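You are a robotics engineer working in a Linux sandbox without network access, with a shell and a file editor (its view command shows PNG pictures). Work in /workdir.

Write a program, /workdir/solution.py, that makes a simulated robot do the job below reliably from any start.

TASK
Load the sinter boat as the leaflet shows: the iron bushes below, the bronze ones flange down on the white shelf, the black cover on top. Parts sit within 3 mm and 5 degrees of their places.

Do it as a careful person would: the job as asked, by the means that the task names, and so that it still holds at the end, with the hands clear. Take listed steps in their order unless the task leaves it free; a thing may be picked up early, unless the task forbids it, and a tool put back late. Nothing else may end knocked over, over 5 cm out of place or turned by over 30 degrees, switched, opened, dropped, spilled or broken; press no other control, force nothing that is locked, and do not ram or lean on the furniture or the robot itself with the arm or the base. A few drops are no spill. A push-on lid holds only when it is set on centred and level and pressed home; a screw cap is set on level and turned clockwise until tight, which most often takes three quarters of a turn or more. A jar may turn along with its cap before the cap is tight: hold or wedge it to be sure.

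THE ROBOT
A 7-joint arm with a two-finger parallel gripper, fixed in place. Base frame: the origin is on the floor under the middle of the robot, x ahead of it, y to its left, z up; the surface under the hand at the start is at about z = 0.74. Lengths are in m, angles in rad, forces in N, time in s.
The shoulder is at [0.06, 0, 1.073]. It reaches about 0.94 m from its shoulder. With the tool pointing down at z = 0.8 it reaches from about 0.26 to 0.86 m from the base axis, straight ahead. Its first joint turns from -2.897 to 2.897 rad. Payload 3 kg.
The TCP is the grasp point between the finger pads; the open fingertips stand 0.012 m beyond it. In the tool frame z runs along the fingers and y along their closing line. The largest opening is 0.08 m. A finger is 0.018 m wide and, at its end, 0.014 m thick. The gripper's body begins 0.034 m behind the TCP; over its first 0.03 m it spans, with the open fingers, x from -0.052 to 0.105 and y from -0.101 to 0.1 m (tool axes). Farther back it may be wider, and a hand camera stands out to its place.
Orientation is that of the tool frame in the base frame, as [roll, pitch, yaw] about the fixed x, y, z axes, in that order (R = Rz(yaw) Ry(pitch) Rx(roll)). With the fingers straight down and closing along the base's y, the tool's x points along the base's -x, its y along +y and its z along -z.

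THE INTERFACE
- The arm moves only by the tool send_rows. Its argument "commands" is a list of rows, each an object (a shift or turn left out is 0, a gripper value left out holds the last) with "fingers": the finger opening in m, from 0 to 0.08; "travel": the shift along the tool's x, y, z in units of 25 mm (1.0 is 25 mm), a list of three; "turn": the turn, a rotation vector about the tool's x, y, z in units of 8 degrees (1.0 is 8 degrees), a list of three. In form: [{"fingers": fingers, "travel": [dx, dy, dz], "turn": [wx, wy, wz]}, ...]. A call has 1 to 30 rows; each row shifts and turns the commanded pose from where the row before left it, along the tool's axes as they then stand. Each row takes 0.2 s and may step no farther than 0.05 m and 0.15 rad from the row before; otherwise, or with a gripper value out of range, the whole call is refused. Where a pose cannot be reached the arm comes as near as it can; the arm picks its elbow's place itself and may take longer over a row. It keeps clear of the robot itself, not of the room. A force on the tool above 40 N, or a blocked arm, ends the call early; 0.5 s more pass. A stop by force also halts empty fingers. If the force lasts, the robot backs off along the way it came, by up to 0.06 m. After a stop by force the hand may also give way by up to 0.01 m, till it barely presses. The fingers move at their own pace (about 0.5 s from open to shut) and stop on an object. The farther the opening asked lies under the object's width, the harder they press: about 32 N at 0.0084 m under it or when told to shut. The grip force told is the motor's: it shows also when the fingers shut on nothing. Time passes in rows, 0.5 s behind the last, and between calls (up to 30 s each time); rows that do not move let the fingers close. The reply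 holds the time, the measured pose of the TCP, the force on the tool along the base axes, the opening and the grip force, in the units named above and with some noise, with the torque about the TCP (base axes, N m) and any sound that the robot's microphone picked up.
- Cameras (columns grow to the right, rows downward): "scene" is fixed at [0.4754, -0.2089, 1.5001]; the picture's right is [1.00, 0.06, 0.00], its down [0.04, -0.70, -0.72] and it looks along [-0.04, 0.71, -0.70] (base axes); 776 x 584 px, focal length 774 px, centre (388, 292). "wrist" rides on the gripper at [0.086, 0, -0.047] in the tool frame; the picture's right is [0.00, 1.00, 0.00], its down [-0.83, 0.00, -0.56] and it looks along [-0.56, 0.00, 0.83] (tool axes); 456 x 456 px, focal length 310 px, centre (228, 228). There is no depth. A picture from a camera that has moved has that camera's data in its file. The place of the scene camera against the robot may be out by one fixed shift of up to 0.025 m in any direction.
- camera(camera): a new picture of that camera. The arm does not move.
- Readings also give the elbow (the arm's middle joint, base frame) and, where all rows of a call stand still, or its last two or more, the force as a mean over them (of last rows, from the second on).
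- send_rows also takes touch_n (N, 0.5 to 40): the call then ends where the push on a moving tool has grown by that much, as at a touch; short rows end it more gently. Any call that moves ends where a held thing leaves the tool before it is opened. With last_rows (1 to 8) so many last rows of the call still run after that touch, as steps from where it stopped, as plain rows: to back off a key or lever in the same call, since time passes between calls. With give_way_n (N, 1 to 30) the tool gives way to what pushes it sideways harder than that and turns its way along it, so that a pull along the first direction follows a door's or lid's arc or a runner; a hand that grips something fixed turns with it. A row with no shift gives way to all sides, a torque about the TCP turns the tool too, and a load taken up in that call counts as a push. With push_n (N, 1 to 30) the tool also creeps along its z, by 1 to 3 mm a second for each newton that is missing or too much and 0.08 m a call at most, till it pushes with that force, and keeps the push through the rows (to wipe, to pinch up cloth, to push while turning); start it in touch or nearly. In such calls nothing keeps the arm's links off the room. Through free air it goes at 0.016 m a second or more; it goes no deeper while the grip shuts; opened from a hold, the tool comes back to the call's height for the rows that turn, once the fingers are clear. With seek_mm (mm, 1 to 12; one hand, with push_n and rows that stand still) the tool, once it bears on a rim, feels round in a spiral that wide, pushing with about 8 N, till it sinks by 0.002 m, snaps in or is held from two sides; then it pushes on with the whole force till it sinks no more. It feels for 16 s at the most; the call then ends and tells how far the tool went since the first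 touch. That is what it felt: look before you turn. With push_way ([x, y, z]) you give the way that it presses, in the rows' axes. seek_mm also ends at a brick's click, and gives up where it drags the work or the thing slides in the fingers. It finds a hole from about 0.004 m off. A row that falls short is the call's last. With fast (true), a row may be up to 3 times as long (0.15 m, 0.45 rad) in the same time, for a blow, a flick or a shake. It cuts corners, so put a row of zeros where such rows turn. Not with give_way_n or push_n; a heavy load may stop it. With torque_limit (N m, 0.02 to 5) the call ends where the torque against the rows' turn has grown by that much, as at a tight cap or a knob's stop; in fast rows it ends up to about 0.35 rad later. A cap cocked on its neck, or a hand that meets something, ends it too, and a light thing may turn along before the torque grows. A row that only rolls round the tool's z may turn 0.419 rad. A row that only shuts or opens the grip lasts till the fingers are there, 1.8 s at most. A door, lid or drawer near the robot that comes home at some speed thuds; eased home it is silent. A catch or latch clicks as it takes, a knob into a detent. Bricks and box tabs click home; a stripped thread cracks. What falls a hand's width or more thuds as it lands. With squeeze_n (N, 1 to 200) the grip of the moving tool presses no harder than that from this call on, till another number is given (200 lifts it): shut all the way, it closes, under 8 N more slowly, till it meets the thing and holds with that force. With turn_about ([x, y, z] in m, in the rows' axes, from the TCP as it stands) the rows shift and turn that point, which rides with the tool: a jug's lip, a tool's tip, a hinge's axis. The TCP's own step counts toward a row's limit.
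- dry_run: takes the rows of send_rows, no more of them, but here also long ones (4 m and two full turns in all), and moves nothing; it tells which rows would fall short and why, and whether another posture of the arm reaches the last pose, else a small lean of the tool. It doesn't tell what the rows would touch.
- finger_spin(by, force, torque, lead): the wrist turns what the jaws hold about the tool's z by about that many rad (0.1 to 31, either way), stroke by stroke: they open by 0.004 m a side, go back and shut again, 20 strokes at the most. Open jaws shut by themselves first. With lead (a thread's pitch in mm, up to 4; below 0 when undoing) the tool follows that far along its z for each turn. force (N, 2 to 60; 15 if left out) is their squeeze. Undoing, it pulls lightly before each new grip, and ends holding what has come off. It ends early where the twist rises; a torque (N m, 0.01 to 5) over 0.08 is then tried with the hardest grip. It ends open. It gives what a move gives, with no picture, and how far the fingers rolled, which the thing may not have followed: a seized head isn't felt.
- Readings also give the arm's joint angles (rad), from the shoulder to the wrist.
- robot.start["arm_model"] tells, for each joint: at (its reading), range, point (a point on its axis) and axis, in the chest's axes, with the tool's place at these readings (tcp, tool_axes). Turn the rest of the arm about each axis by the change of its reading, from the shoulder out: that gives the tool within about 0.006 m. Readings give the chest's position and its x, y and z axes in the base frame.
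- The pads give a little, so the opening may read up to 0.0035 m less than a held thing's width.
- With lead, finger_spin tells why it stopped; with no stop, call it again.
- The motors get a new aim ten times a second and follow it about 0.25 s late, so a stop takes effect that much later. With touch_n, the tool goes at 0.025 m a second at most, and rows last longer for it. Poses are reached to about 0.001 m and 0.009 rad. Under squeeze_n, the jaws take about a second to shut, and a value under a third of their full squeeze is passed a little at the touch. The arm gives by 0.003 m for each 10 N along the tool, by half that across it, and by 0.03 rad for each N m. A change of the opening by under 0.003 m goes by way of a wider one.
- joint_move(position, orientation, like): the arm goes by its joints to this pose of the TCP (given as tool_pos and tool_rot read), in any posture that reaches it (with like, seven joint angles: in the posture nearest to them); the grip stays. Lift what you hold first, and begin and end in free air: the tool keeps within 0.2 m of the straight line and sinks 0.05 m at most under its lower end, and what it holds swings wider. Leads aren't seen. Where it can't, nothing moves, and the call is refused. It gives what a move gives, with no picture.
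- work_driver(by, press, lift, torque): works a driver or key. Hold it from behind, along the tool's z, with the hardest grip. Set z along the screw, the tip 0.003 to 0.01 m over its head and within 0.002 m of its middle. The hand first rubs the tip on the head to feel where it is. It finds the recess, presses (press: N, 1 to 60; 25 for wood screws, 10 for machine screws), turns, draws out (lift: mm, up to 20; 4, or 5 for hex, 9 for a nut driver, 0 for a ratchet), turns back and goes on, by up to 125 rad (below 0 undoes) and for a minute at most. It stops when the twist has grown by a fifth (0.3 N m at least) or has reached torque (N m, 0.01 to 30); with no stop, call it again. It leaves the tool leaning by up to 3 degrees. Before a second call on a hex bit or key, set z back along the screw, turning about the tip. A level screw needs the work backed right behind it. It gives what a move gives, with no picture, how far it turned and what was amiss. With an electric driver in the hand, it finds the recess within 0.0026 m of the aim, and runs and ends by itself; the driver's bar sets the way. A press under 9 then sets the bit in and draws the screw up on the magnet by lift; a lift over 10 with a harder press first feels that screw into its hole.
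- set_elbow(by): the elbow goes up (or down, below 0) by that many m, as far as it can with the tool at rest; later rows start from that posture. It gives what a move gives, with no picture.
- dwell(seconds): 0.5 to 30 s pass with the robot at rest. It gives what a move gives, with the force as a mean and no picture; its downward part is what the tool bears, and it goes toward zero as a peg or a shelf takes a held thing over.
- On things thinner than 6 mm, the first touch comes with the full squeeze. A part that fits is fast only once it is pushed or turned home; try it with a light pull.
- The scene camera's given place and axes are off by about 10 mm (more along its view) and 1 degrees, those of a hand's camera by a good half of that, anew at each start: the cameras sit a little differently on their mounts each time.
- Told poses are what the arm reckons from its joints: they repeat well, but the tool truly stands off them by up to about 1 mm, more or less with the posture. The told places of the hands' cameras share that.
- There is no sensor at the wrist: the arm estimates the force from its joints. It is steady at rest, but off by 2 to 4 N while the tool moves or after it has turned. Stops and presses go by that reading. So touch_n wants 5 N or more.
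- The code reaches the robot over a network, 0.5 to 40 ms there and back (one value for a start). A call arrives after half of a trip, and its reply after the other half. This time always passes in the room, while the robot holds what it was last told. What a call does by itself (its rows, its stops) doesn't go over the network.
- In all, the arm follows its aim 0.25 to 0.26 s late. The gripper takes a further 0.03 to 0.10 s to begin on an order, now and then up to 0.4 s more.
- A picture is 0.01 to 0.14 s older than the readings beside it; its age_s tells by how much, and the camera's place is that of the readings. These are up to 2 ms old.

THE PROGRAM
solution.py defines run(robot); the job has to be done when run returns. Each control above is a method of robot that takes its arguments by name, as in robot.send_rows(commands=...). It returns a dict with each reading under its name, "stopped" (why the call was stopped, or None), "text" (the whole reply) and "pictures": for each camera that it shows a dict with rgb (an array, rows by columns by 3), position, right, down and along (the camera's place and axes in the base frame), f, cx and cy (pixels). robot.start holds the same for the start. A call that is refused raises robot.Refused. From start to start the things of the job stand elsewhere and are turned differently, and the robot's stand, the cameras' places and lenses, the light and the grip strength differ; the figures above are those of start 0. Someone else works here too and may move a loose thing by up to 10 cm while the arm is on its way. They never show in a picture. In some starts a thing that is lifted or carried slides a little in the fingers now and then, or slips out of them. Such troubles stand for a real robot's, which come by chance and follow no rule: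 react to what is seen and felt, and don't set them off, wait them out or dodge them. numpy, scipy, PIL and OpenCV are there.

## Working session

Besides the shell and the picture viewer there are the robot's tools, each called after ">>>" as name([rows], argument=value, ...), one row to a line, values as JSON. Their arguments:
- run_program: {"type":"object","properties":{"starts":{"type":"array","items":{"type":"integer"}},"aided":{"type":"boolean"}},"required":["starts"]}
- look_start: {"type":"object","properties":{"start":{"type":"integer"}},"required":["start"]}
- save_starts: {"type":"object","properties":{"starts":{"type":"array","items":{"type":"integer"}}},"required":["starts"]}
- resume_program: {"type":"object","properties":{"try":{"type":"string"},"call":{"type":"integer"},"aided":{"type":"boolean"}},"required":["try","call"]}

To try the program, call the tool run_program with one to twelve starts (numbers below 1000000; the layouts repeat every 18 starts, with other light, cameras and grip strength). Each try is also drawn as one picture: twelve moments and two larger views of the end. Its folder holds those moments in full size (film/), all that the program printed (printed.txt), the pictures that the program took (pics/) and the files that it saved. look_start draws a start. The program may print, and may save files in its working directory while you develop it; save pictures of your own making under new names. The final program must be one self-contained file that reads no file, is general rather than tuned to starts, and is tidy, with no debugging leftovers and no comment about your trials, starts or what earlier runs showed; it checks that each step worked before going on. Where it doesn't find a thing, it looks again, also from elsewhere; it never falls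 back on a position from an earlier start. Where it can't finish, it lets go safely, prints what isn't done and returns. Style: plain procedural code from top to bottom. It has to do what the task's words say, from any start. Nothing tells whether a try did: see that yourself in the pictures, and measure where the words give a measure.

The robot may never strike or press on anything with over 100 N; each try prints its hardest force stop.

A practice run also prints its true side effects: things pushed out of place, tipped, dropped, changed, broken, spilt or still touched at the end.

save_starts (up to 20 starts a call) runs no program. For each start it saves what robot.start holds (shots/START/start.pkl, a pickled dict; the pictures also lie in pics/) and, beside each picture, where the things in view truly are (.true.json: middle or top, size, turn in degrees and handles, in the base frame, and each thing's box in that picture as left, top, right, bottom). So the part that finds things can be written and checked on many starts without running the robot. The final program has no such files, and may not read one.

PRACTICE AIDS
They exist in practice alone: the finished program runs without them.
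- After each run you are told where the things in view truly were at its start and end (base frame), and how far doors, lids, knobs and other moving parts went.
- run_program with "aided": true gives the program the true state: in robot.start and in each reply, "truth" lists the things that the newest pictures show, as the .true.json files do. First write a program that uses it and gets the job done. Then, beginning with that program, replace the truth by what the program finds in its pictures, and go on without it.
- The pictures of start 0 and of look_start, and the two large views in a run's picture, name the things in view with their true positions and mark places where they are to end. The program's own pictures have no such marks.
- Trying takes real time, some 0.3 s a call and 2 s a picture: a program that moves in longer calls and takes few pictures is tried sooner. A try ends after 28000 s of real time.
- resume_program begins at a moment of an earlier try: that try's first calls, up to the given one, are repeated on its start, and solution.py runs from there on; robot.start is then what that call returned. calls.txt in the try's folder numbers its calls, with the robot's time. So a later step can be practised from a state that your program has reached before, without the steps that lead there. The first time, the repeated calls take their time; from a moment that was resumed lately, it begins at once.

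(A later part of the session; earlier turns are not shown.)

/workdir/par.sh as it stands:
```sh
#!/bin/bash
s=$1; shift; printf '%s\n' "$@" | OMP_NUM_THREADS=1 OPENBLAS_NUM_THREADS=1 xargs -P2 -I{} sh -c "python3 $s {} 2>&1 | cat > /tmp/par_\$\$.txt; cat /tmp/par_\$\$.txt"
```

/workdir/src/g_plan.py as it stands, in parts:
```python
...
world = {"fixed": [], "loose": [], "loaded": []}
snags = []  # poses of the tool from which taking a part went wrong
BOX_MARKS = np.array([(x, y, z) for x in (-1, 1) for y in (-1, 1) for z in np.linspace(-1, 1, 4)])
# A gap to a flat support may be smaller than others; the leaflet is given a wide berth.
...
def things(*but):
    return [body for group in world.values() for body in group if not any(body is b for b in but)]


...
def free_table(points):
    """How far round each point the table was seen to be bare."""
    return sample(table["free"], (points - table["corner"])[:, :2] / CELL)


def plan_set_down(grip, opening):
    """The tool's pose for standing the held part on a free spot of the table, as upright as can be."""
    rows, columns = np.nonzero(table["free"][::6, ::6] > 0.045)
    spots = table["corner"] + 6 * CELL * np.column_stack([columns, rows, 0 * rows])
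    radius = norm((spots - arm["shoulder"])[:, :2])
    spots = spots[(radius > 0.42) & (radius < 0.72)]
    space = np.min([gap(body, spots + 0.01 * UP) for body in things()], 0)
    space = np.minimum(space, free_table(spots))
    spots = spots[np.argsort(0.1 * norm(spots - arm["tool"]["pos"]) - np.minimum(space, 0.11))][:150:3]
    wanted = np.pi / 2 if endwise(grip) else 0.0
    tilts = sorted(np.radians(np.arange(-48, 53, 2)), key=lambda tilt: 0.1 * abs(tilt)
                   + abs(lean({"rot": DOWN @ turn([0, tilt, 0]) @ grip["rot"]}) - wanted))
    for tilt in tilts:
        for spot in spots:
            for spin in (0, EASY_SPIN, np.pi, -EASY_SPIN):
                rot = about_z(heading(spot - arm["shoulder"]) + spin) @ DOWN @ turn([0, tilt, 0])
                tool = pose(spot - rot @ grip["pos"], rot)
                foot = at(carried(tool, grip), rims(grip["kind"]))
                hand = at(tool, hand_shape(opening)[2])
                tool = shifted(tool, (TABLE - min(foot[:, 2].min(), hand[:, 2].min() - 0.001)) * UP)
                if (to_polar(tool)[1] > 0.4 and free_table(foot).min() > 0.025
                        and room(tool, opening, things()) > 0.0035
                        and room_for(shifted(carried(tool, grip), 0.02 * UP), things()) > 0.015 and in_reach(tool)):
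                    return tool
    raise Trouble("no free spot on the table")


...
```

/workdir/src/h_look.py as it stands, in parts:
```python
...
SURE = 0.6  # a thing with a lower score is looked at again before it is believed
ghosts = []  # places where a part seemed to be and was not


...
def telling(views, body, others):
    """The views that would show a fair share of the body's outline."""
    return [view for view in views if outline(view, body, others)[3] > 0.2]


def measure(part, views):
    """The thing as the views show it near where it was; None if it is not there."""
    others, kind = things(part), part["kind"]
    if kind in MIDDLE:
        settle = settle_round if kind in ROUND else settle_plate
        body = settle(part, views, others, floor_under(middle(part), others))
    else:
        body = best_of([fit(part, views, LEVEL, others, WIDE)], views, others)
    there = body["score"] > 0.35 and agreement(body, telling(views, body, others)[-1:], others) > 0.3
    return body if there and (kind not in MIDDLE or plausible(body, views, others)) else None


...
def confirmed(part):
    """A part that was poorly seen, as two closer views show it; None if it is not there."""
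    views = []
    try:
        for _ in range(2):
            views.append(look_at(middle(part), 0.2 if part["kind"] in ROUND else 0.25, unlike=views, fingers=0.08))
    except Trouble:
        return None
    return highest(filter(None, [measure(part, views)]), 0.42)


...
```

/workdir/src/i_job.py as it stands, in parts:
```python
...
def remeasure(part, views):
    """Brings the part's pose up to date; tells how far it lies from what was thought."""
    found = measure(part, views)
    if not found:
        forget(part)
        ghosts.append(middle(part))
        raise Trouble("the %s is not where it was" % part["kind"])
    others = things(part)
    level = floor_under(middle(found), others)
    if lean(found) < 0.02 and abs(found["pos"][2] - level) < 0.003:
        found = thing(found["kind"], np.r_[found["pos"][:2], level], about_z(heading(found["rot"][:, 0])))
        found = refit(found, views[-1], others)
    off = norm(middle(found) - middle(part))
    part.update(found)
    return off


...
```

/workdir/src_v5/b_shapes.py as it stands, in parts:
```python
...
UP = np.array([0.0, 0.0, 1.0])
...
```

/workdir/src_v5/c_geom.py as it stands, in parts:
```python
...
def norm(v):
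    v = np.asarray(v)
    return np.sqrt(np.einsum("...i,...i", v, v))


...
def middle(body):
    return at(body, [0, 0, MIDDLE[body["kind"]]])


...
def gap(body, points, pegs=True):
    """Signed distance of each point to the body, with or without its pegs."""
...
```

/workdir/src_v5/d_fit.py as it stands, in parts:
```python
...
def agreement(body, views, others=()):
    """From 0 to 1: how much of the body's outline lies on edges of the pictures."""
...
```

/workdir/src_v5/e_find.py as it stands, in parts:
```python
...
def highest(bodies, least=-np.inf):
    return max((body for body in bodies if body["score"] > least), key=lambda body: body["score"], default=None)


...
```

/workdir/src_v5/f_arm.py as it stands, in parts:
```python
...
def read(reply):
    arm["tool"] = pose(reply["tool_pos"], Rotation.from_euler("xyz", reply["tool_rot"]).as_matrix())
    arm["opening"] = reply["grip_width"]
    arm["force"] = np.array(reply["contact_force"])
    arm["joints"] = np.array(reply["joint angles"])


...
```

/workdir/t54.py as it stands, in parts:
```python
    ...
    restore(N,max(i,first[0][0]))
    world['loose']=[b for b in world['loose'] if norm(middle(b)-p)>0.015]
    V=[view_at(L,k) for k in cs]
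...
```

```bash
cd /workdir; sed -i "s/if norm(middle(b)-p)>0.015\]/if b['kind'] not in ROUND or norm(middle(b)-p)>0.015]/" t54.py
time ./par.sh t54.py $(grep -l "closer #" runs/*/out.txt | sed 's/.out.txt//' | while read d; do [ -f $d/log.pkl ] && echo $d; done) > /tmp/t54.txt; grep " iron 0" /tmp/t54.txt | sort -k5,5n | cut -c1-120; grep -c Trace /tmp/t54.txt
```

```text
024_start205 330 iron 0.34 0.00 views 0.00 0.00 moved 17.2 pl 0 | NONE
024_start205 475 iron 0.26 0.00 views 0.00 0.00 moved 17.2 pl 0 | NONE
024_start205 518 iron 0.35 0.00 views 0.00 0.00 moved 17.0 pl 0 | NONE
031_start229 330 iron 0.26 0.05 views 0.07 0.03 moved 10.1 pl 1 | NONE
031_start229 167 iron 0.30 0.13 views 0.18 0.23 moved 81.2 pl 0 | NONE
026_start212 16 iron 0.26 0.15 views 0.04 0.21 moved 16.8 pl 1 | NONE
037_start3034 113 iron 0.30 0.15 views 0.12 0.16 moved 12.7 pl 0 | NONE
024_start205 330 iron 0.28 0.21 views 0.14 0.26 moved 8.4 pl 0 | NONE
031_start229 326 iron 0.30 0.21 views 0.28 0.16 moved 35.8 pl 0 | NONE
024_start205 334 iron 0.26 0.22 views 0.16 0.25 moved 8.4 pl 0 | NONE
024_start205 441 iron 0.28 0.22 views 0.16 0.25 moved 10.4 pl 0 | NONE
024_start205 445 iron 0.28 0.22 views 0.17 0.24 moved 7.8 pl 0 | NONE
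024_start205 437 iron 0.25 0.23 views 0.18 0.25 moved 9.9 pl 0 | NONE
024_start205 487 iron 0.25 0.23 views 0.16 0.27 moved 8.0 pl 0 | NONE
024_start205 522 iron 0.27 0.23 views 0.21 0.23 moved 12.1 pl 1 | NONE
024_start205 518 iron 0.29 0.24 views 0.22 0.24 moved 10.1 pl 0 | NONE
024_start205 223 iron 0.30 0.25 views 0.26 0.21 moved 8.8 pl 1 | NONE
024_start205 483 iron 0.29 0.25 views 0.39 0.11 moved 8.2 pl 0 | NONE
024_start205 433 iron 0.30 0.26 views 0.00 0.26 moved 7.4 pl 1 | NONE
031_start229 163 iron 0.31 0.26 views 0.41 0.10 moved 12.6 pl 1 | NONE
024_start205 350 iron 0.26 0.27 views 0.35 0.17 moved 4.9 pl 0 | NONE
031_start229 322 iron 0.36 0.30 views 0.37 0.19 moved 77.7 pl 1 | NONE
024_start205 219 iron 0.32 0.31 views 0.42 0.19 moved 12.1 pl 1 | NONE
024_start205 296 iron 0.27 0.31 views 0.29 0.30 moved 12.2 pl 1 | NONE
024_start205 241 iron 0.25 0.33 views 0.34 0.30 moved 5.4 pl 1 | NONE
024_start205 292 iron 0.27 0.34 views 0.38 0.28 moved 4.9 pl 1 | NONE
024_start205 395 iron 0.34 0.34 views 0.39 0.00 moved 0.5 pl 1 | NONE
024_start205 403 iron 0.27 0.34 views 0.23 0.45 moved 5.2 pl 1 | NONE
024_start205 284 iron 0.26 0.35 views 0.44 0.25 moved 6.3 pl 0 | NONE
024_start205 526 iron 0.25 0.35 views 0.46 0.21 moved 3.4 pl 1 | NONE
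024_start205 227 iron 0.30 0.36 views 0.41 0.43 moved 12.3 pl 1 | NONE
024_start205 288 iron 0.27 0.38 views 0.36 0.36 moved 11.8 pl 1 | NONE
024_start205 479 iron 0.30 0.39 views 0.36 0.38 moved 11.6 pl 1 | NONE
019_start116 46 iron 0.52 0.40 views 0.28 0.46 moved 2.7 pl 1 | iron 2.7 tilt 80
024_start205 249 iron 0.26 0.40 views 0.47 0.31 moved 7.9 pl 1 | NONE
037_start3034 68 iron 0.43 0.40 views 0.33 0.44 moved 5.9 pl 1 | iron 5.9 tilt 90
024_start205 399 iron 0.27 0.41 views 0.40 0.38 moved 9.1 pl 1 | NONE
024_start205 253 iron 0.26 0.42 views 0.49 0.32 moved 5.5 pl 1 | NONE
024_start205 368 iron 0.41 0.42 views 0.54 0.26 moved 10.0 pl 1 | NONE
024_start205 360 iron 0.37 0.43 views 0.53 0.28 moved 15.0 pl 0 | NONE
024_start205 407 iron 0.24 0.43 views 0.40 0.41 moved 17.2 pl 0 | NONE
035_start3013 52 iron 0.47 0.43 views 0.32 0.47 moved 1.2 pl 1 | iron 2.1 tilt 90
024_start205 231 iron 0.27 0.44 views 0.53 0.30 moved 7.7 pl 1 | NONE
024_start205 326 iron 0.35 0.44 views 0.41 0.44 moved 6.7 pl 1 | NONE
031_start224 58 iron 0.48 0.44 views 0.33 0.50 moved 2.8 pl 1 | iron 2.8 tilt 80
031_start229 171 iron 0.29 0.44 views 0.44 0.39 moved 4.5 pl 1 | NONE
024_start205 245 iron 0.28 0.46 views 0.42 0.46 moved 14.2 pl 1 | NONE
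026_start212 12 iron 0.29 0.46 views 0.53 0.34 moved 18.9 pl 0 | NONE
031_start229 97 iron 0.40 0.46 views 0.45 0.44 moved 1.7 pl 1 | iron 2.5 tilt 90
035_start3014 50 iron 0.49 0.47 views 0.35 0.52 moved 0.8 pl 1 | iron 2.5 tilt 80
024_start205 364 iron 0.32 0.48 views 0.52 0.39 moved 10.7 pl 0 | NONE
031_start227 151 iron 0.40 0.48 views 0.47 0.44 moved 2.0 pl 1 | iron 1.4 tilt 90
031_start229 187 iron 0.56 0.48 views 0.40 0.52 moved 2.2 pl 1 | iron 1.6 tilt 90
020_start153 81 iron 0.41 0.50 views 0.48 0.47 moved 2.0 pl 1 | iron 1.4 tilt 90
031_start224 81 iron 0.43 0.51 views 0.39 0.59 moved 1.6 pl 1 | iron 1.4 tilt 90
037_start3030 59 iron 0.53 0.52 views 0.46 0.53 moved 0.5 pl 1 | iron 1.6 tilt 90
020_start153 149 iron 0.39 0.54 views 0.52 0.53 moved 1.7 pl 1 | iron 0.9 tilt 90
024_start200 108 iron 0.45 0.54 views 0.46 0.56 moved 1.0 pl 1 | iron 0.8 tilt 90
024_start205 51 iron 0.53 0.54 views 0.46 0.57 moved 1.1 pl 1 | iron 1.0 tilt 90
031_start220 103 iron 0.56 0.55 views 0.51 0.52 moved 1.2 pl 1 | iron 1.2 tilt 90
031_start224 161 iron 0.59 0.55 views 0.49 0.56 moved 0.6 pl 1 | iron 1.1 tilt 0
031_start227 69 iron 0.44 0.55 views 0.49 0.58 moved 5.0 pl 1 | iron 5.7 tilt 90
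035_start3018 93 iron 0.44 0.55 views 0.50 0.56 moved 0.6 pl 1 | iron 0.4 tilt 90
020_start161 111 iron 0.40 0.56 views 0.58 0.49 moved 1.0 pl 1 | iron 0.7 tilt 90
031_start220 82 iron 0.53 0.56 views 0.50 0.56 moved 1.4 pl 1 | iron 0.9 tilt 90
035_start3022 89 iron 0.50 0.56 views 0.54 0.54 moved 0.8 pl 1 | iron 0.8 tilt 90
031_start224 50 iron 0.59 0.58 views 0.54 0.57 moved 1.1 pl 1 | iron 1.4 tilt 0
031_start227 127 iron 0.57 0.58 views 0.56 0.56 moved 2.0 pl 1 | iron 0.6 tilt 90
031_start220 59 iron 0.55 0.59 views 0.55 0.58 moved 2.1 pl 1 | iron 1.3 tilt 90
035_start3013 100 iron 0.34 0.59 views 0.51 0.61 moved 0.9 pl 1 | iron 1.5 tilt 90
016_start10 42 iron 0.60 0.60 views 0.58 0.56 moved 1.1 pl 1 | iron 1.1 tilt 0
031_start227 104 iron 0.41 0.60 views 0.60 0.57 moved 3.5 pl 1 | iron 0.6 tilt 90
037_start3034 42 iron 0.60 0.61 views 0.59 0.59 moved 0.2 pl 1 | iron 1.4 tilt 0
023_start186 42 iron 0.60 0.63 views 0.58 0.62 moved 2.0 pl 1 | iron 2.1 tilt 0
031_start222 42 iron 0.60 0.63 views 0.59 0.62 moved 1.4 pl 1 | iron 0.9 tilt 0
034_start3009 50 iron 0.54 0.63 views 0.64 0.58 moved 2.0 pl 1 | iron 1.3 tilt 0
031_start222 46 iron 0.57 0.64 views 0.63 0.61 moved 0.8 pl 1 | iron 1.0 tilt 0
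020_start146 59 iron 0.57 0.65 views 0.52 0.70 moved 1.1 pl 1 | iron 1.5 tilt 90
031_start224 120 iron 0.58 0.65 views 0.60 0.66 moved 0.4 pl 1 | iron 1.4 tilt 0
031_start224 54 iron 0.59 0.65 views 0.65 0.61 moved 1.4 pl 1 | iron 1.0 tilt 0
019_start109 46 iron 0.58 0.67 views 0.68 0.61 moved 0.5 pl 1 | iron 1.5 tilt 0
034_start3010 42 iron 0.59 0.68 views 0.64 0.68 moved 0.6 pl 1 | iron 0.6 tilt 0
035_start3020 46 iron 0.50 0.69 views 0.67 0.65 moved 2.2 pl 1 | iron 1.3 tilt 0
024_start212 42 iron 0.58 0.70 views 0.66 0.69 moved 1.1 pl 1 | iron 1.1 tilt 0
015_start2 47 iron 0.55 0.71 views 0.69 0.68 moved 1.7 pl 1 | iron 1.6 tilt 0
031_start227 47 iron 0.59 0.71 views 0.72 0.66 moved 1.5 pl 1 | iron 1.2 tilt 0
0
real	1m15.209s
user	2m16.206s
sys	0m6.637s
```

```bash
cd /workdir; python3 - <<'E'
import re
p='src/h_look.py'; s=open(p).read()
old='''    there = body["score"] > 0.35 and agreement(body, telling(views, body, others)[-1:], others) > 0.3
'''
new='''    shares = [0.0] + [agreement(body, [view], others) for view in telling(views, body, others)]
    there = body["score"] > 0.33 and shares[-1] > min(0.3, 0.55 * max(shares))
'''
assert old in s; s=s.replace(old,new)
old='''    return highest(filter(None, [measure(part, views)]), 0.42)
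'''
new='''    found = measure(part, views)
    return found if found and (found["score"] > 0.42 or norm(middle(found) - middle(part)) < 0.003) else None
'''
assert old in s; s=s.replace(old,new)
old='''ghosts = []  # places where a part seemed to be and was not
'''
assert old in s; s=s.replace(old,'')
open(p,'w').write(s)
p='src/g_plan.py'; s=open(p).read()
old='''snags = []  # poses of the tool from which taking a part went wrong
'''
s=s.replace(old,old+'''ghosts = []  # places where a part seemed to be and was not
''')
old='''    space = np.min([gap(body, spots + 0.01 * UP) for body in things()], 0)
    space = np.minimum(space, free_table(spots))
'''
new='''    space = np.min([gap(body, spots + 0.01 * UP) for body in things()]
                   + [norm(spots - ghost) for ghost in ghosts] + [free_table(spots)], 0)
'''
assert old in s; s=s.replace(old,new)
open(p,'w').write(s)
E
sed -n 1,12p src/h_look.py; ./build.sh dev
```

```text
# ---------------------------------------------------------------- keeping track of things

SURE = 0.6  # a thing with a lower score is looked at again before it is believed


def look_at(point, distance=0.2, spin=None, unlike=(), fingers=None):
    go(viewpoint(point, distance, to_polar(arm["tool"])[3] if spin is None else spin, unlike), fingers)
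    return snap()


def sweep(bearing, shift=0.0):
    """Pictures of the table to both sides of a bearing, from a near and a far arc."""
```

>>> run_program(starts=[3013,3021,3024,3034,3040,3041,3042,3043,3044,3045,3046,3047], aided=true)

```text
start 3013: the program ran to its end; ended at 899 s after 391 calls; force stops 0; side effects: none; picture: runs/038_start3013/film.png
truly, at the start (base frame, m): long iron bush middle [0.75, 0.032, 0.752], turned 84.0 degrees; flanged bronze bush middle [0.765, 0.3, 0.751], turned -82.0 degrees; long iron bush middle [0.451, 0.098, 0.754], turned -179.0 degrees; flanged bronze bush middle [0.831, 0.1, 0.751], turned -174.0 degrees; long iron bush middle [0.742, -0.02, 0.754], turned -120.0 degrees; flanged bronze bush middle [0.612, 0.267, 0.757], turned 81.0 degrees; ceramic prop middle [0.712, -0.083, 0.77], turned -130.0 degrees; ceramic prop middle [0.419, -0.253, 0.77], turned -14.0 degrees; ceramic prop middle [0.679, -0.587, 0.77], turned -131.0 degrees; ceramic prop middle [0.727, -0.196, 0.77], turned 126.0 degrees; ceramic shelf middle [0.543, -0.436, 0.76], turned 156.0 degrees; graphite cover middle [0.714, -0.411, 0.758], turned -105.0 degrees; sinter boat base middle [0.6, -0.135, 0.76], turned -90.0 degrees
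truly, at the end (base frame, m): long iron bush middle [0.6, -0.181, 0.774], turned 16.0 degrees; flanged bronze bush middle [0.599, -0.135, 0.823], turned -105.0 degrees; long iron bush middle [0.6, -0.135, 0.774], turned 167.0 degrees; flanged bronze bush middle [0.599, -0.181, 0.823], turned -55.0 degrees; long iron bush middle [0.6, -0.089, 0.774], turned -73.0 degrees; flanged bronze bush middle [0.6, -0.09, 0.823], turned 55.0 degrees; ceramic prop middle [0.599, -0.047, 0.79], turned -123.0 degrees; ceramic prop middle [0.599, -0.047, 0.842], turned 22.0 degrees; ceramic prop middle [0.6, -0.223, 0.842], turned 3.0 degrees; ceramic prop middle [0.599, -0.223, 0.79], turned 149.0 degrees; ceramic shelf middle [0.599, -0.135, 0.814], turned -90.0 degrees; graphite cover middle [0.6, -0.135, 0.86], turned -90.0 degrees; sinter boat base middle [0.6, -0.135, 0.76], turned -90.0 degrees
e tool; the commanded pose is now the measured one
TROUBLE 187 the fingers did not shut on the shelf
TROUBLE 210 the fingers did not shut on the shelf
TROUBLE 280 a move stopped: stopped in row 9: the held thing left the tool; the commanded pose is now the measured one
TROUBLE 290 a move stopped: fell short
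TROUBLE 292 no clear way for the hand
TROUBLE 294 no clear way for the hand
TROUBLE 296 no clear way for the hand
TROUBLE 298 no clear way for the hand
TROUBLE 300 no clear way for the hand
TROUBLE 302 no clear way for the hand
TROUBLE 304 no clear way for the hand
TROUBLE 306 no clear way for the hand
Done: all twelve parts were seen at their places.
clock 899 real 1128 cpu 194 calls 392

start 3021: the program ran to its end; ended at 741 s after 301 calls; force stops 0; side effects: none; picture: runs/038_start3021/film.png
truly, at the start (base frame, m): long iron bush middle [0.373, 0.15, 0.754], turned -5.0 degrees; flanged bronze bush middle [0.572, 0.233, 0.757], turned 147.0 degrees; long iron bush middle [0.566, 0.412, 0.754], turned 139.0 degrees; flanged bronze bush middle [0.8, 0.249, 0.751], turned 9.0 degrees; long iron bush middle [0.691, 0.221, 0.76], turned 109.0 degrees; flanged bronze bush middle [0.719, -0.032, 0.751], turned 31.0 degrees; ceramic prop middle [0.481, -0.393, 0.77], turned -90.0 degrees; ceramic prop middle [0.656, -0.218, 0.77], turned 169.0 degrees; ceramic prop middle [0.52, -0.415, 0.77], turned -177.0 degrees; ceramic prop middle [0.907, -0.288, 0.77], turned 50.0 degrees; ceramic shelf middle [0.49, -0.007, 0.75], turned -92.0 degrees; graphite cover middle [0.728, -0.318, 0.758], turned -89.0 degrees; sinter boat base middle [0.6, -0.035, 0.76], turned -90.0 degrees; bush carrier tray middle [0.631, 0.239, 0.743], turned -2.0 degrees; leaflet middle [0.9, -0.007, 0.873], turned -88.0 degrees
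truly, at the end (base frame, m): long iron bush middle [0.601, -0.035, 0.774], turned -31.0 degrees; flanged bronze bush middle [0.601, -0.037, 0.823], turned 104.0 degrees; long iron bush middle [0.601, 0.011, 0.774], turned 101.0 degrees; flanged bronze bush middle [0.601, -0.083, 0.823], turned 110.0 degrees; long iron bush middle [0.6, -0.082, 0.774], turned 90.0 degrees; flanged bronze bush middle [0.601, 0.01, 0.823], turned -26.0 degrees; ceramic prop middle [0.601, -0.124, 0.79], turned -26.0 degrees; ceramic prop middle [0.601, 0.052, 0.79], turned -171.0 degrees; ceramic prop middle [0.601, 0.052, 0.842], turned -135.0 degrees; ceramic prop middle [0.601, -0.124, 0.842], turned -36.0 degrees; ceramic shelf middle [0.601, -0.036, 0.814], turned -90.0 degrees; graphite cover middle [0.601, -0.036, 0.86], turned -91.0 degrees; sinter boat base middle [0.6, -0.035, 0.76], turned -90.0 degrees; bush carrier tray middle [0.631, 0.239, 0.743], turned -2.0 degrees; leaflet middle [0.9, -0.007, 0.873], turned -88.0 degrees
TROUBLE 110 a move stopped: stopped in row 7: the held thing left the tool; the commanded pose is now the measured one
TROUBLE 177 the bronze is not where it was
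Done: all twelve parts were seen at their places.
clock 741 real 1049 cpu 199 calls 302

start 3024: the program ran to its end; ended at 490 s after 239 calls; force stops 0; side effects: none; picture: runs/038_start3024/film.png
truly, at the start (base frame, m): long iron bush middle [0.301, 0.507, 0.754], turned 37.0 degrees; flanged bronze bush middle [0.245, 0.765, 0.757], turned -21.0 degrees; long iron bush middle [0.136, 0.719, 0.754], turned -171.0 degrees; flanged bronze bush middle [0.32, 0.807, 0.757], turned -138.0 degrees; long iron bush middle [0.042, 0.746, 0.754], turned -136.0 degrees; flanged bronze bush middle [0.228, 0.832, 0.757], turned 62.0 degrees; ceramic prop middle [0.439, 0.681, 0.77], turned 100.0 degrees; ceramic prop middle [0.638, 0.206, 0.77], turned -131.0 degrees; ceramic prop middle [0.777, 0.225, 0.77], turned -113.0 degrees; ceramic prop middle [0.365, 0.456, 0.77], turned 94.0 degrees; ceramic shelf middle [0.569, 0.616, 0.75], turned -19.0 degrees; graphite cover middle [0.687, 0.376, 0.758], turned -48.0 degrees; plate rest middle [0.654, 0.345, 0.747], turned -48.0 degrees
truly, at the end (base frame, m): long iron bush middle [0.416, 0.574, 0.774], turned 18.0 degrees; flanged bronze bush middle [0.449, 0.54, 0.823], turned -53.0 degrees; long iron bush middle [0.482, 0.509, 0.774], turned 150.0 degrees; flanged bronze bush middle [0.481, 0.508, 0.823], turned -75.0 degrees; long iron bush middle [0.449, 0.541, 0.774], turned 178.0 degrees; flanged bronze bush middle [0.417, 0.573, 0.823], turned -61.0 degrees; ceramic prop middle [0.387, 0.603, 0.79], turned 83.0 degrees; ceramic prop middle [0.387, 0.604, 0.842], turned -105.0 degrees; ceramic prop middle [0.511, 0.479, 0.842], turned -85.0 degrees; ceramic prop middle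 [0.511, 0.479, 0.79], turned 83.0 degrees; ceramic shelf middle [0.449, 0.54, 0.814], turned -45.0 degrees; graphite cover middle [0.449, 0.541, 0.86], turned -45.0 degrees; plate rest middle [0.654, 0.345, 0.747], turned -48.0 degrees
Done: all twelve parts were seen at their places.
clock 490 real 807 cpu 87 calls 240

start 3034: the program ran to its end; ended at 503 s after 249 calls; force stops 0; side effects: none; picture: runs/038_start3034/film.png
truly, at the start (base frame, m): long iron bush middle [0.75, -0.107, 0.754], turned 69.0 degrees; flanged bronze bush middle [0.441, 0.136, 0.751], turned 26.0 degrees; long iron bush middle [0.781, 0.316, 0.754], turned 51.0 degrees; flanged bronze bush middle [0.719, -0.019, 0.751], turned 6.0 degrees; long iron bush middle [0.756, 0.094, 0.754], turned -169.0 degrees; flanged bronze bush middle [0.449, 0.199, 0.751], turned 74.0 degrees; ceramic prop middle [0.698, -0.101, 0.77], turned -60.0 degrees; ceramic prop middle [0.382, -0.021, 0.77], turned -127.0 degrees; ceramic prop middle [0.429, -0.234, 0.77], turned 48.0 degrees; ceramic prop middle [0.476, -0.287, 0.77], turned 33.0 degrees; ceramic shelf middle [0.553, -0.326, 0.75], turned -93.0 degrees; graphite cover middle [0.712, -0.305, 0.758], turned -81.0 degrees; sinter boat base middle [0.6, -0.035, 0.76], turned -90.0 degrees; plate rest middle [0.667, -0.312, 0.747], turned -81.0 degrees
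truly, at the end (base frame, m): long iron bush middle [0.601, -0.035, 0.774], turned 137.0 degrees; flanged bronze bush middle [0.601, -0.035, 0.823], turned -18.0 degrees; long iron bush middle [0.601, -0.08, 0.774], turned 27.0 degrees; flanged bronze bush middle [0.601, -0.081, 0.823], turned -52.0 degrees; long iron bush middle [0.6, 0.012, 0.774], turned -87.0 degrees; flanged bronze bush middle [0.601, 0.011, 0.823], turned 46.0 degrees; ceramic prop middle [0.601, 0.053, 0.79], turned -52.0 degrees; ceramic prop middle [0.6, -0.123, 0.79], turned -123.0 degrees; ceramic prop middle [0.601, 0.053, 0.842], turned 65.0 degrees; ceramic prop middle [0.601, -0.123, 0.842], turned 67.0 degrees; ceramic shelf middle [0.601, -0.035, 0.814], turned -90.0 degrees; graphite cover middle [0.601, -0.034, 0.86], turned -90.0 degrees; sinter boat base middle [0.6, -0.035, 0.76], turned -90.0 degrees; plate rest middle [0.667, -0.312, 0.747], turned -81.0 degrees
TROUBLE 142 the bronze is not where it was
Done: all twelve parts were seen at their places.
clock 503 real 808 cpu 94 calls 250

start 3040: the program ran to its end; ended at 565 s after 268 calls; force stops 0; side effects: none; picture: runs/038_start3040/film.png
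truly, at the start (base frame, m): long iron bush middle [0.601, 0.356, 0.754], turned 67.0 degrees; flanged bronze bush middle [0.789, 0.006, 0.751], turned 113.0 degrees; long iron bush middle [0.569, -0.133, 0.754], turned 165.0 degrees; flanged bronze bush middle [0.764, 0.201, 0.757], turned -147.0 degrees; long iron bush middle [0.665, 0.098, 0.76], turned -16.0 degrees; flanged bronze bush middle [0.644, 0.199, 0.757], turned 45.0 degrees; ceramic prop middle [0.537, -0.185, 0.77], turned 44.0 degrees; ceramic prop middle [0.457, -0.159, 0.77], turned 76.0 degrees; ceramic prop middle [0.459, -0.389, 0.77], turned 161.0 degrees; ceramic prop middle [0.729, -0.5, 0.77], turned 180.0 degrees; ceramic shelf middle [0.725, -0.345, 0.764], turned -84.0 degrees; graphite cover middle [0.814, -0.336, 0.758], turned -84.0 degrees
truly, at the end (base frame, m): long iron bush middle [0.65, -0.039, 0.774], turned 33.0 degrees; flanged bronze bush middle [0.65, -0.132, 0.823], turned 68.0 degrees; long iron bush middle [0.65, -0.131, 0.774], turned -151.0 degrees; flanged bronze bush middle [0.65, -0.04, 0.823], turned -163.0 degrees; long iron bush middle [0.65, -0.086, 0.774], turned -25.0 degrees; flanged bronze bush middle [0.65, -0.086, 0.823], turned 2.0 degrees; ceramic prop middle [0.65, 0.003, 0.79], turned 95.0 degrees; ceramic prop middle [0.65, -0.173, 0.79], turned 98.0 degrees; ceramic prop middle [0.65, 0.003, 0.842], turned -155.0 degrees; ceramic prop middle [0.65, -0.172, 0.842], turned -54.0 degrees; ceramic shelf middle [0.65, -0.085, 0.814], turned -90.0 degrees; graphite cover middle [0.65, -0.084, 0.86], turned -90.0 degrees
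TROUBLE 140 the bronze is not where it was
Done: all twelve parts were seen at their places.
clock 565 real 852 cpu 99 calls 269

start 3041: the program ran to its end; ended at 531 s after 249 calls; force stops 0; side effects: none; picture: runs/038_start3041/film.png
truly, at the start (base frame, m): long iron bush middle [0.849, -0.071, 0.754], turned -159.0 degrees; flanged bronze bush middle [0.616, 0.116, 0.751], turned -145.0 degrees; long iron bush middle [0.85, 0.061, 0.754], turned 173.0 degrees; flanged bronze bush middle [0.864, 0.124, 0.757], turned -150.0 degrees; long iron bush middle [0.636, 0.35, 0.754], turned 156.0 degrees; flanged bronze bush middle [0.697, 0.219, 0.755], turned -119.0 degrees; ceramic prop middle [0.524, -0.463, 0.77], turned -94.0 degrees; ceramic prop middle [0.568, -0.081, 0.77], turned -93.0 degrees; ceramic prop middle [0.636, -0.243, 0.77], turned -48.0 degrees; ceramic prop middle [0.829, -0.133, 0.77], turned -4.0 degrees; ceramic shelf middle [0.692, -0.44, 0.764], turned -70.0 degrees; graphite cover middle [0.771, -0.384, 0.758], turned -70.0 degrees; sinter boat base middle [0.7, -0.085, 0.76], turned -90.0 degrees; plate rest middle [0.729, -0.399, 0.747], turned -70.0 degrees
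truly, at the end (base frame, m): long iron bush middle [0.702, -0.039, 0.774], turned -107.0 degrees; flanged bronze bush middle [0.703, -0.085, 0.823], turned -158.0 degrees; long iron bush middle [0.701, -0.131, 0.774], turned 124.0 degrees; flanged bronze bush middle [0.702, -0.13, 0.823], turned 140.0 degrees; long iron bush middle [0.702, -0.085, 0.774], turned 125.0 degrees; ceramic prop middle [0.702, -0.174, 0.842], turned -49.0 degrees; ceramic prop middle [0.702, 0.003, 0.79], turned -83.0 degrees; ceramic prop middle [0.702, 0.003, 0.842], turned -26.0 degrees; ceramic prop middle [0.701, -0.173, 0.79], turned 6.0 degrees; ceramic shelf middle [0.702, -0.085, 0.814], turned -90.0 degrees; graphite cover middle [0.702, -0.086, 0.86], turned -91.0 degrees; sinter boat base middle [0.701, -0.085, 0.76], turned -90.0 degrees; plate rest middle [0.729, -0.399, 0.747], turned -70.0 degrees
Done: all twelve parts were seen at their places.
clock 531 real 853 cpu 98 calls 250

start 3042: the program ran to its end; ended at 492 s after 241 calls; force stops 0; side effects: none; picture: runs/038_start3042/film.png
truly, at the start (base frame, m): long iron bush middle [0.301, 0.507, 0.754], turned 37.0 degrees; flanged bronze bush middle [0.245, 0.765, 0.757], turned -21.0 degrees; long iron bush middle [0.136, 0.719, 0.754], turned -171.0 degrees; flanged bronze bush middle [0.32, 0.807, 0.757], turned -138.0 degrees; long iron bush middle [0.042, 0.746, 0.754], turned -136.0 degrees; flanged bronze bush middle [0.228, 0.832, 0.757], turned 62.0 degrees; ceramic prop middle [0.439, 0.681, 0.77], turned 100.0 degrees; ceramic prop middle [0.638, 0.206, 0.77], turned -131.0 degrees; ceramic prop middle [0.777, 0.225, 0.77], turned -113.0 degrees; ceramic prop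 middle [0.365, 0.456, 0.77], turned 94.0 degrees; ceramic shelf middle [0.569, 0.616, 0.75], turned -19.0 degrees; graphite cover middle [0.687, 0.376, 0.758], turned -48.0 degrees
truly, at the end (base frame, m): long iron bush middle [0.482, 0.509, 0.774], turned 18.0 degrees; flanged bronze bush middle [0.451, 0.541, 0.823], turned -53.0 degrees; long iron bush middle [0.417, 0.574, 0.774], turned 150.0 degrees; flanged bronze bush middle [0.418, 0.573, 0.823], turned 104.0 degrees; long iron bush middle [0.449, 0.542, 0.774], turned 178.0 degrees; flanged bronze bush middle [0.483, 0.509, 0.823], turned -61.0 degrees; ceramic prop middle [0.387, 0.604, 0.79], turned 83.0 degrees; ceramic prop middle [0.387, 0.604, 0.842], turned -105.0 degrees; ceramic prop middle [0.512, 0.479, 0.842], turned -85.0 degrees; ceramic prop middle [0.512, 0.479, 0.79], turned 82.0 degrees; ceramic shelf middle [0.45, 0.541, 0.814], turned -45.0 degrees; graphite cover middle [0.45, 0.542, 0.86], turned -45.0 degrees
Done: all twelve parts were seen at their places.
clock 492 real 796 cpu 84 calls 242

start 3043: the program ran to its end; ended at 532 s after 250 calls; force stops 0; side effects: none; picture: runs/038_start3043/film.png
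truly, at the start (base frame, m): long iron bush middle [0.739, 0.222, 0.76], turned -149.0 degrees; flanged bronze bush middle [0.785, 0.353, 0.754], turned 26.0 degrees; long iron bush middle [0.844, 0.401, 0.754], turned -24.0 degrees; flanged bronze bush middle [0.766, 0.048, 0.751], turned -87.0 degrees; long iron bush middle [0.45, 0.239, 0.754], turned 33.0 degrees; flanged bronze bush middle [0.65, 0.202, 0.757], turned 51.0 degrees; ceramic prop middle [0.493, 0.114, 0.77], turned -160.0 degrees; ceramic prop middle [0.518, 0.068, 0.77], turned -145.0 degrees; ceramic prop middle [0.491, -0.097, 0.77], turned 144.0 degrees; ceramic prop middle [0.557, -0.262, 0.77], turned -154.0 degrees; ceramic shelf middle [0.694, -0.389, 0.76], turned 91.0 degrees; graphite cover middle [0.758, -0.276, 0.758], turned -81.0 degrees; bush carrier tray middle [0.685, 0.295, 0.743], turned 0.0 degrees
truly, at the end (base frame, m): long iron bush middle [0.65, 0.061, 0.774], turned 1.0 degrees; ceramic prop middle [0.651, -0.074, 0.842], turned -175.0 degrees; ceramic prop middle [0.651, 0.103, 0.79], turned -153.0 degrees; ceramic prop middle [0.651, -0.073, 0.79], turned 157.0 degrees; ceramic prop middle [0.652, 0.103, 0.842], turned -126.0 degrees; ceramic shelf middle [0.652, 0.014, 0.814], turned 90.0 degrees; graphite cover middle [0.652, 0.014, 0.86], turned -90.0 degrees; bush carrier tray middle [0.685, 0.295, 0.743], turned 0.0 degrees
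Done: all twelve parts were seen at their places.
clock 532 real 819 cpu 91 calls 251

start 3044: the program ran to its end; ended at 578 s after 264 calls; force stops 0; side effects: none; picture: runs/038_start3044/film.png
truly, at the start (base frame, m): long iron bush middle [0.237, 0.747, 0.76], turned -70.0 degrees; flanged bronze bush middle [0.461, 0.54, 0.751], turned -5.0 degrees; long iron bush middle [0.527, 0.611, 0.754], turned -114.0 degrees; flanged bronze bush middle [0.282, 0.711, 0.757], turned -2.0 degrees; long iron bush middle [0.371, 0.328, 0.754], turned 34.0 degrees; flanged bronze bush middle [0.645, 0.563, 0.751], turned -76.0 degrees; ceramic prop middle [0.601, 0.271, 0.77], turned 67.0 degrees; ceramic prop middle [0.815, 0.128, 0.77], turned -111.0 degrees; ceramic prop middle [0.643, 0.298, 0.77], turned 56.0 degrees; ceramic prop middle [0.451, 0.335, 0.77], turned 114.0 degrees; ceramic shelf middle [0.73, 0.062, 0.75], turned 126.0 degrees; graphite cover middle [0.838, 0.338, 0.758], turned -50.0 degrees
truly, at the end (base frame, m): long iron bush middle [0.588, 0.402, 0.774], turned -102.0 degrees; flanged bronze bush middle [0.524, 0.467, 0.823], turned 17.0 degrees; long iron bush middle [0.523, 0.468, 0.774], turned -121.0 degrees; flanged bronze bush middle [0.557, 0.436, 0.823], turned -30.0 degrees; long iron bush middle [0.556, 0.435, 0.774], turned 32.0 degrees; flanged bronze bush middle [0.59, 0.403, 0.823], turned -14.0 degrees; ceramic prop middle [0.493, 0.498, 0.842], turned 85.0 degrees; ceramic prop middle [0.618, 0.373, 0.842], turned -76.0 degrees; ceramic prop middle [0.618, 0.374, 0.79], turned 119.0 degrees; ceramic prop middle [0.494, 0.498, 0.79], turned 119.0 degrees; ceramic shelf middle [0.556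, 0.436, 0.814], turned 135.0 degrees; graphite cover middle [0.555, 0.436, 0.86], turned -45.0 degrees
Done: all twelve parts were seen at their places.
clock 578 real 906 cpu 107 calls 265

start 3045: the program ran to its end; ended at 614 s after 284 calls; force stops 0; side effects: none; picture: runs/038_start3045/film.png
truly, at the start (base frame, m): long iron bush middle [0.821, 0.131, 0.754], turned -15.0 degrees; flanged bronze bush middle [0.777, 0.269, 0.756], turned -18.0 degrees; long iron bush middle [0.67, 0.451, 0.76], turned 66.0 degrees; flanged bronze bush middle [0.503, 0.154, 0.751], turned 161.0 degrees; long iron bush middle [0.83, 0.303, 0.754], turned -157.0 degrees; flanged bronze bush middle [0.712, 0.504, 0.754], turned 32.0 degrees; ceramic prop middle [0.774, -0.056, 0.77], turned -162.0 degrees; ceramic prop middle [0.554, -0.228, 0.77], turned -120.0 degrees; ceramic prop middle [0.463, -0.038, 0.77], turned 35.0 degrees; ceramic prop middle [0.658, -0.366, 0.77], turned 42.0 degrees; ceramic shelf middle [0.705, -0.227, 0.764], turned -72.0 degrees; graphite cover middle [0.791, -0.2, 0.758], turned -72.0 degrees; sinter boat base middle [0.65, 0.065, 0.76], turned -90.0 degrees; bush carrier tray middle [0.692, 0.37, 0.743], turned -3.0 degrees
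truly, at the end (base frame, m): long iron bush middle [0.649, 0.112, 0.774], turned 66.0 degrees; flanged bronze bush middle [0.65, 0.111, 0.823], turned 66.0 degrees; long iron bush middle [0.65, 0.065, 0.774], turned 30.0 degrees; flanged bronze bush middle [0.65, 0.064, 0.823], turned 141.0 degrees; long iron bush middle [0.649, 0.02, 0.774], turned -89.0 degrees; flanged bronze bush middle [0.649, 0.018, 0.823], turned -84.0 degrees; ceramic prop middle [0.65, 0.153, 0.79], turned -157.0 degrees; ceramic prop middle [0.649, -0.023, 0.79], turned -95.0 degrees; ceramic prop middle [0.651, 0.153, 0.842], turned 40.0 degrees; ceramic prop middle [0.65, -0.023, 0.842], turned 74.0 degrees; ceramic shelf middle [0.65, 0.065, 0.814], turned -90.0 degrees; graphite cover middle [0.65, 0.065, 0.86], turned -90.0 degrees; sinter boat base middle [0.649, 0.065, 0.76], turned -90.0 degrees; bush carrier tray middle [0.692, 0.37, 0.743], turned -3.0 degrees
TROUBLE 183 the bronze is not where it was
TROUBLE 252 a move stopped: stopped in row 8: the held thing left the tool; the commanded pose is now the measured one
Done: all twelve parts were seen at their places.
clock 614 real 878 cpu 99 calls 285

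start 3046: the program ran to its end; ended at 580 s after 263 calls; force stops 0; side effects: none; picture: runs/038_start3046/film.png
truly, at the start (base frame, m): long iron bush middle [0.43, 0.118, 0.754], turned -27.0 degrees; flanged bronze bush middle [0.625, 0.14, 0.755], turned -98.0 degrees; long iron bush middle [0.635, 0.38, 0.76], turned -54.0 degrees; flanged bronze bush middle [0.7, 0.007, 0.751], turned 13.0 degrees; long iron bush middle [0.747, 0.277, 0.76], turned -156.0 degrees; flanged bronze bush middle [0.61, 0.311, 0.755], turned -144.0 degrees; ceramic prop middle [0.762, -0.04, 0.77], turned 85.0 degrees; ceramic prop middle [0.743, -0.081, 0.77], turned -70.0 degrees; ceramic prop middle [0.581, -0.279, 0.77], turned 80.0 degrees; ceramic prop middle [0.505, -0.439, 0.77], turned 152.0 degrees; ceramic shelf middle [0.448, -0.263, 0.75], turned 124.0 degrees; graphite cover middle [0.745, -0.293, 0.758], turned -89.0 degrees; sinter boat base middle [0.6, -0.035, 0.76], turned -90.0 degrees; plate rest middle [0.7, -0.294, 0.747], turned -89.0 degrees
truly, at the end (base frame, m): long iron bush middle [0.601, 0.012, 0.774], turned -44.0 degrees; flanged bronze bush middle [0.602, -0.081, 0.823], turned 80.0 degrees; long iron bush middle [0.6, -0.081, 0.774], turned -87.0 degrees; flanged bronze bush middle [0.601, 0.012, 0.823], turned -63.0 degrees; long iron bush middle [0.6, -0.035, 0.774], turned -173.0 degrees; flanged bronze bush middle [0.601, -0.035, 0.823], turned 128.0 degrees; ceramic prop middle [0.6, -0.122, 0.842], turned 164.0 degrees; ceramic prop middle [0.601, 0.054, 0.842], turned -18.0 degrees; ceramic prop middle [0.6, 0.054, 0.79], turned 109.0 degrees; ceramic prop middle [0.6, -0.122, 0.79], turned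 -163.0 degrees; ceramic shelf middle [0.601, -0.035, 0.814], turned 90.0 degrees; graphite cover middle [0.601, -0.034, 0.86], turned -90.0 degrees; sinter boat base middle [0.6, -0.035, 0.76], turned -90.0 degrees; plate rest middle [0.7, -0.294, 0.747], turned -89.0 degrees
TROUBLE 46 a move stopped: stopped in row 24: the held thing left the tool; the commanded pose is now the measured one
Done: all twelve parts were seen at their places.
clock 580 real 891 cpu 130 calls 264

start 3047: the program ran to its end; ended at 552 s after 262 calls; force stops 0; side effects: none; picture: runs/038_start3047/film.png
truly, at the start (base frame, m): long iron bush middle [0.812, -0.134, 0.754], turned 116.0 degrees; flanged bronze bush middle [0.65, 0.16, 0.755], turned 70.0 degrees; long iron bush middle [0.48, 0.133, 0.754], turned 124.0 degrees; flanged bronze bush middle [0.717, 0.107, 0.751], turned 140.0 degrees; long iron bush middle [0.767, 0.034, 0.754], turned -144.0 degrees; flanged bronze bush middle [0.803, 0.148, 0.751], turned -174.0 degrees; ceramic prop middle [0.541, 0.014, 0.77], turned 86.0 degrees; ceramic prop middle [0.754, -0.042, 0.77], turned 116.0 degrees; ceramic prop middle [0.547, -0.17, 0.77], turned 33.0 degrees; ceramic prop middle [0.496, -0.424, 0.77], turned -131.0 degrees; ceramic shelf middle [0.71, -0.308, 0.764], turned -101.0 degrees; graphite cover middle [0.799, -0.326, 0.758], turned -101.0 degrees
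truly, at the end (base frame, m): long iron bush middle [0.651, 0.011, 0.774], turned -159.0 degrees; flanged bronze bush middle [0.651, -0.081, 0.823], turned -114.0 degrees; long iron bush middle [0.651, -0.036, 0.774], turned 106.0 degrees; flanged bronze bush middle [0.651, 0.01, 0.823], turned 145.0 degrees; long iron bush middle [0.651, -0.081, 0.774], turned -117.0 degrees; flanged bronze bush middle [0.651, -0.036, 0.823], turned -108.0 degrees; ceramic prop middle [0.651, 0.053, 0.79], turned 84.0 degrees; ceramic prop middle [0.651, -0.123, 0.842], turned 44.0 degrees; ceramic prop middle [0.651, -0.123, 0.79], turned 53.0 degrees; ceramic prop middle [0.652, 0.052, 0.842], turned -79.0 degrees; ceramic shelf middle [0.651, -0.036, 0.814], turned -90.0 degrees; graphite cover middle [0.652, -0.036, 0.86], turned -90.0 degrees
TROUBLE 199 a move stopped: stopped in row 7: the held thing left the tool; the commanded pose is now the measured one
Done: all twelve parts were seen at their places.
clock 552 real 860 cpu 95 calls 263
```

```bash
cd /workdir; cp -r src src_v6; sed -n '/#1[0-9][0-9] t.* shelf/,$p' runs/038_start3013/out.txt | cut -c1-230 | head -90
```

```text
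#163 t426 shelf (0.543 -0.433 0.750) lean 22 s0.68 | cost 4.6 spin 0.3 tilt 0 open 70/54.0 DETOUR
   #164 send_rows 12 {} 427.9 [0.5404, -0.4363, 0.7811] [-0.4, -0.3, 2.3] 0.0 stopped in row 3: the held thing left the tool; the commanded pose is now the measured one
TROUBLE 164 a move stopped: stopped in row 3: the held thing left the tool; the commanded pose is now the measured one
   missing []
TROUBLE 187 the fingers did not shut on the shelf
   missing []
TROUBLE 210 the fingers did not shut on the shelf
   missing []
#231 t574 shelf (0.547 -0.430 0.740) lean 0 s0.69 | cost 0.5 spin 0.2 tilt 0 open 69/53.6
   grip [ 0.366 -0.003  0.405] 0.3
   seat [0.19  0.091 0.105] calls 3
   seen [-0.272  0.296  0.011] 0.0 0.71
#248 t610 bronze (0.764 0.300 0.740) lean 0 s0.73 | cost 0.2 spin 1.6 tilt 0 open 35/18.9
   seat [-0.272  0.125  0.203] calls 3
   seen [-0.884  0.219 -0.002] 0.0 0.66
#264 t642 bronze (0.611 0.267 0.745) lean 0 s0.77 | cost 0.2 spin 1.6 tilt 0 open 35/19.3
   seat [ 0.809  0.635 -0.97 ] calls 3
   seen [ 0.203 -0.274 -0.001] 0.0 0.70
#279 t674 bronze (0.830 0.099 0.740) lean 0 s0.61 | cost 0.5 spin -0.5 tilt 0 open 35/19.3
   #280 send_rows 30 {} 677.3 [0.8298, 0.0945, 0.8701] [-1.4, 0.2, 1.2] 0.0 stopped in row 9: the held thing left the tool; the commanded pose is now the measured one
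TROUBLE 280 a move stopped: stopped in row 9: the held thing left the tool; the commanded pose is now the measured one
   missing []
TROUBLE 290 a move stopped: fell short
TROUBLE 292 no clear way for the hand
TROUBLE 294 no clear way for the hand
TROUBLE 296 no clear way for the hand
TROUBLE 298 no clear way for the hand
TROUBLE 300 no clear way for the hand
TROUBLE 302 no clear way for the hand
TROUBLE 304 no clear way for the hand
TROUBLE 306 no clear way for the hand
   missing []
#322 t751 bronze (0.840 0.118 0.740) lean 0 s0.57 | cost 0.6 spin -0.8 tilt 0 open 35/19.3
   seat [ 0.156 -0.248  0.201] calls 3
   seen [-0.382 -0.081 -0.002] 0.0 0.64
#338 t783 prop (0.418 -0.253 0.740) lean 0 s0.76 | cost 0.0 spin 1.6 tilt 0 open 37/21.4
   seat [ 0.124 -0.63  -0.096] calls 3
   seen [-0.723  0.127 -0.001] 0.0 0.75
#358 t837 prop (0.677 -0.587 0.740) lean 0 s0.74 | cost 1.1 spin 0.0 tilt -24 open 37/21.4
   seat [ 0.192 -0.146  0.312] calls 3
   seen [-0.187 -0.544 -0.002] 0.0 0.66
#380 t877 cover (0.719 -0.410 0.754) lean 0 s0.82 | cost 0.3 spin 1.8 tilt 0 open 69/53.8
   grip [0.243 0.008 0.567] 0.2
   seat [ 0.295 -0.186 -0.651] calls 3
   seen [ 0.121 -0.237 -0.011] 0.0 0.60
Done: all twelve parts were seen at their places.
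clock 899 real 1128 cpu 194 calls 392
```

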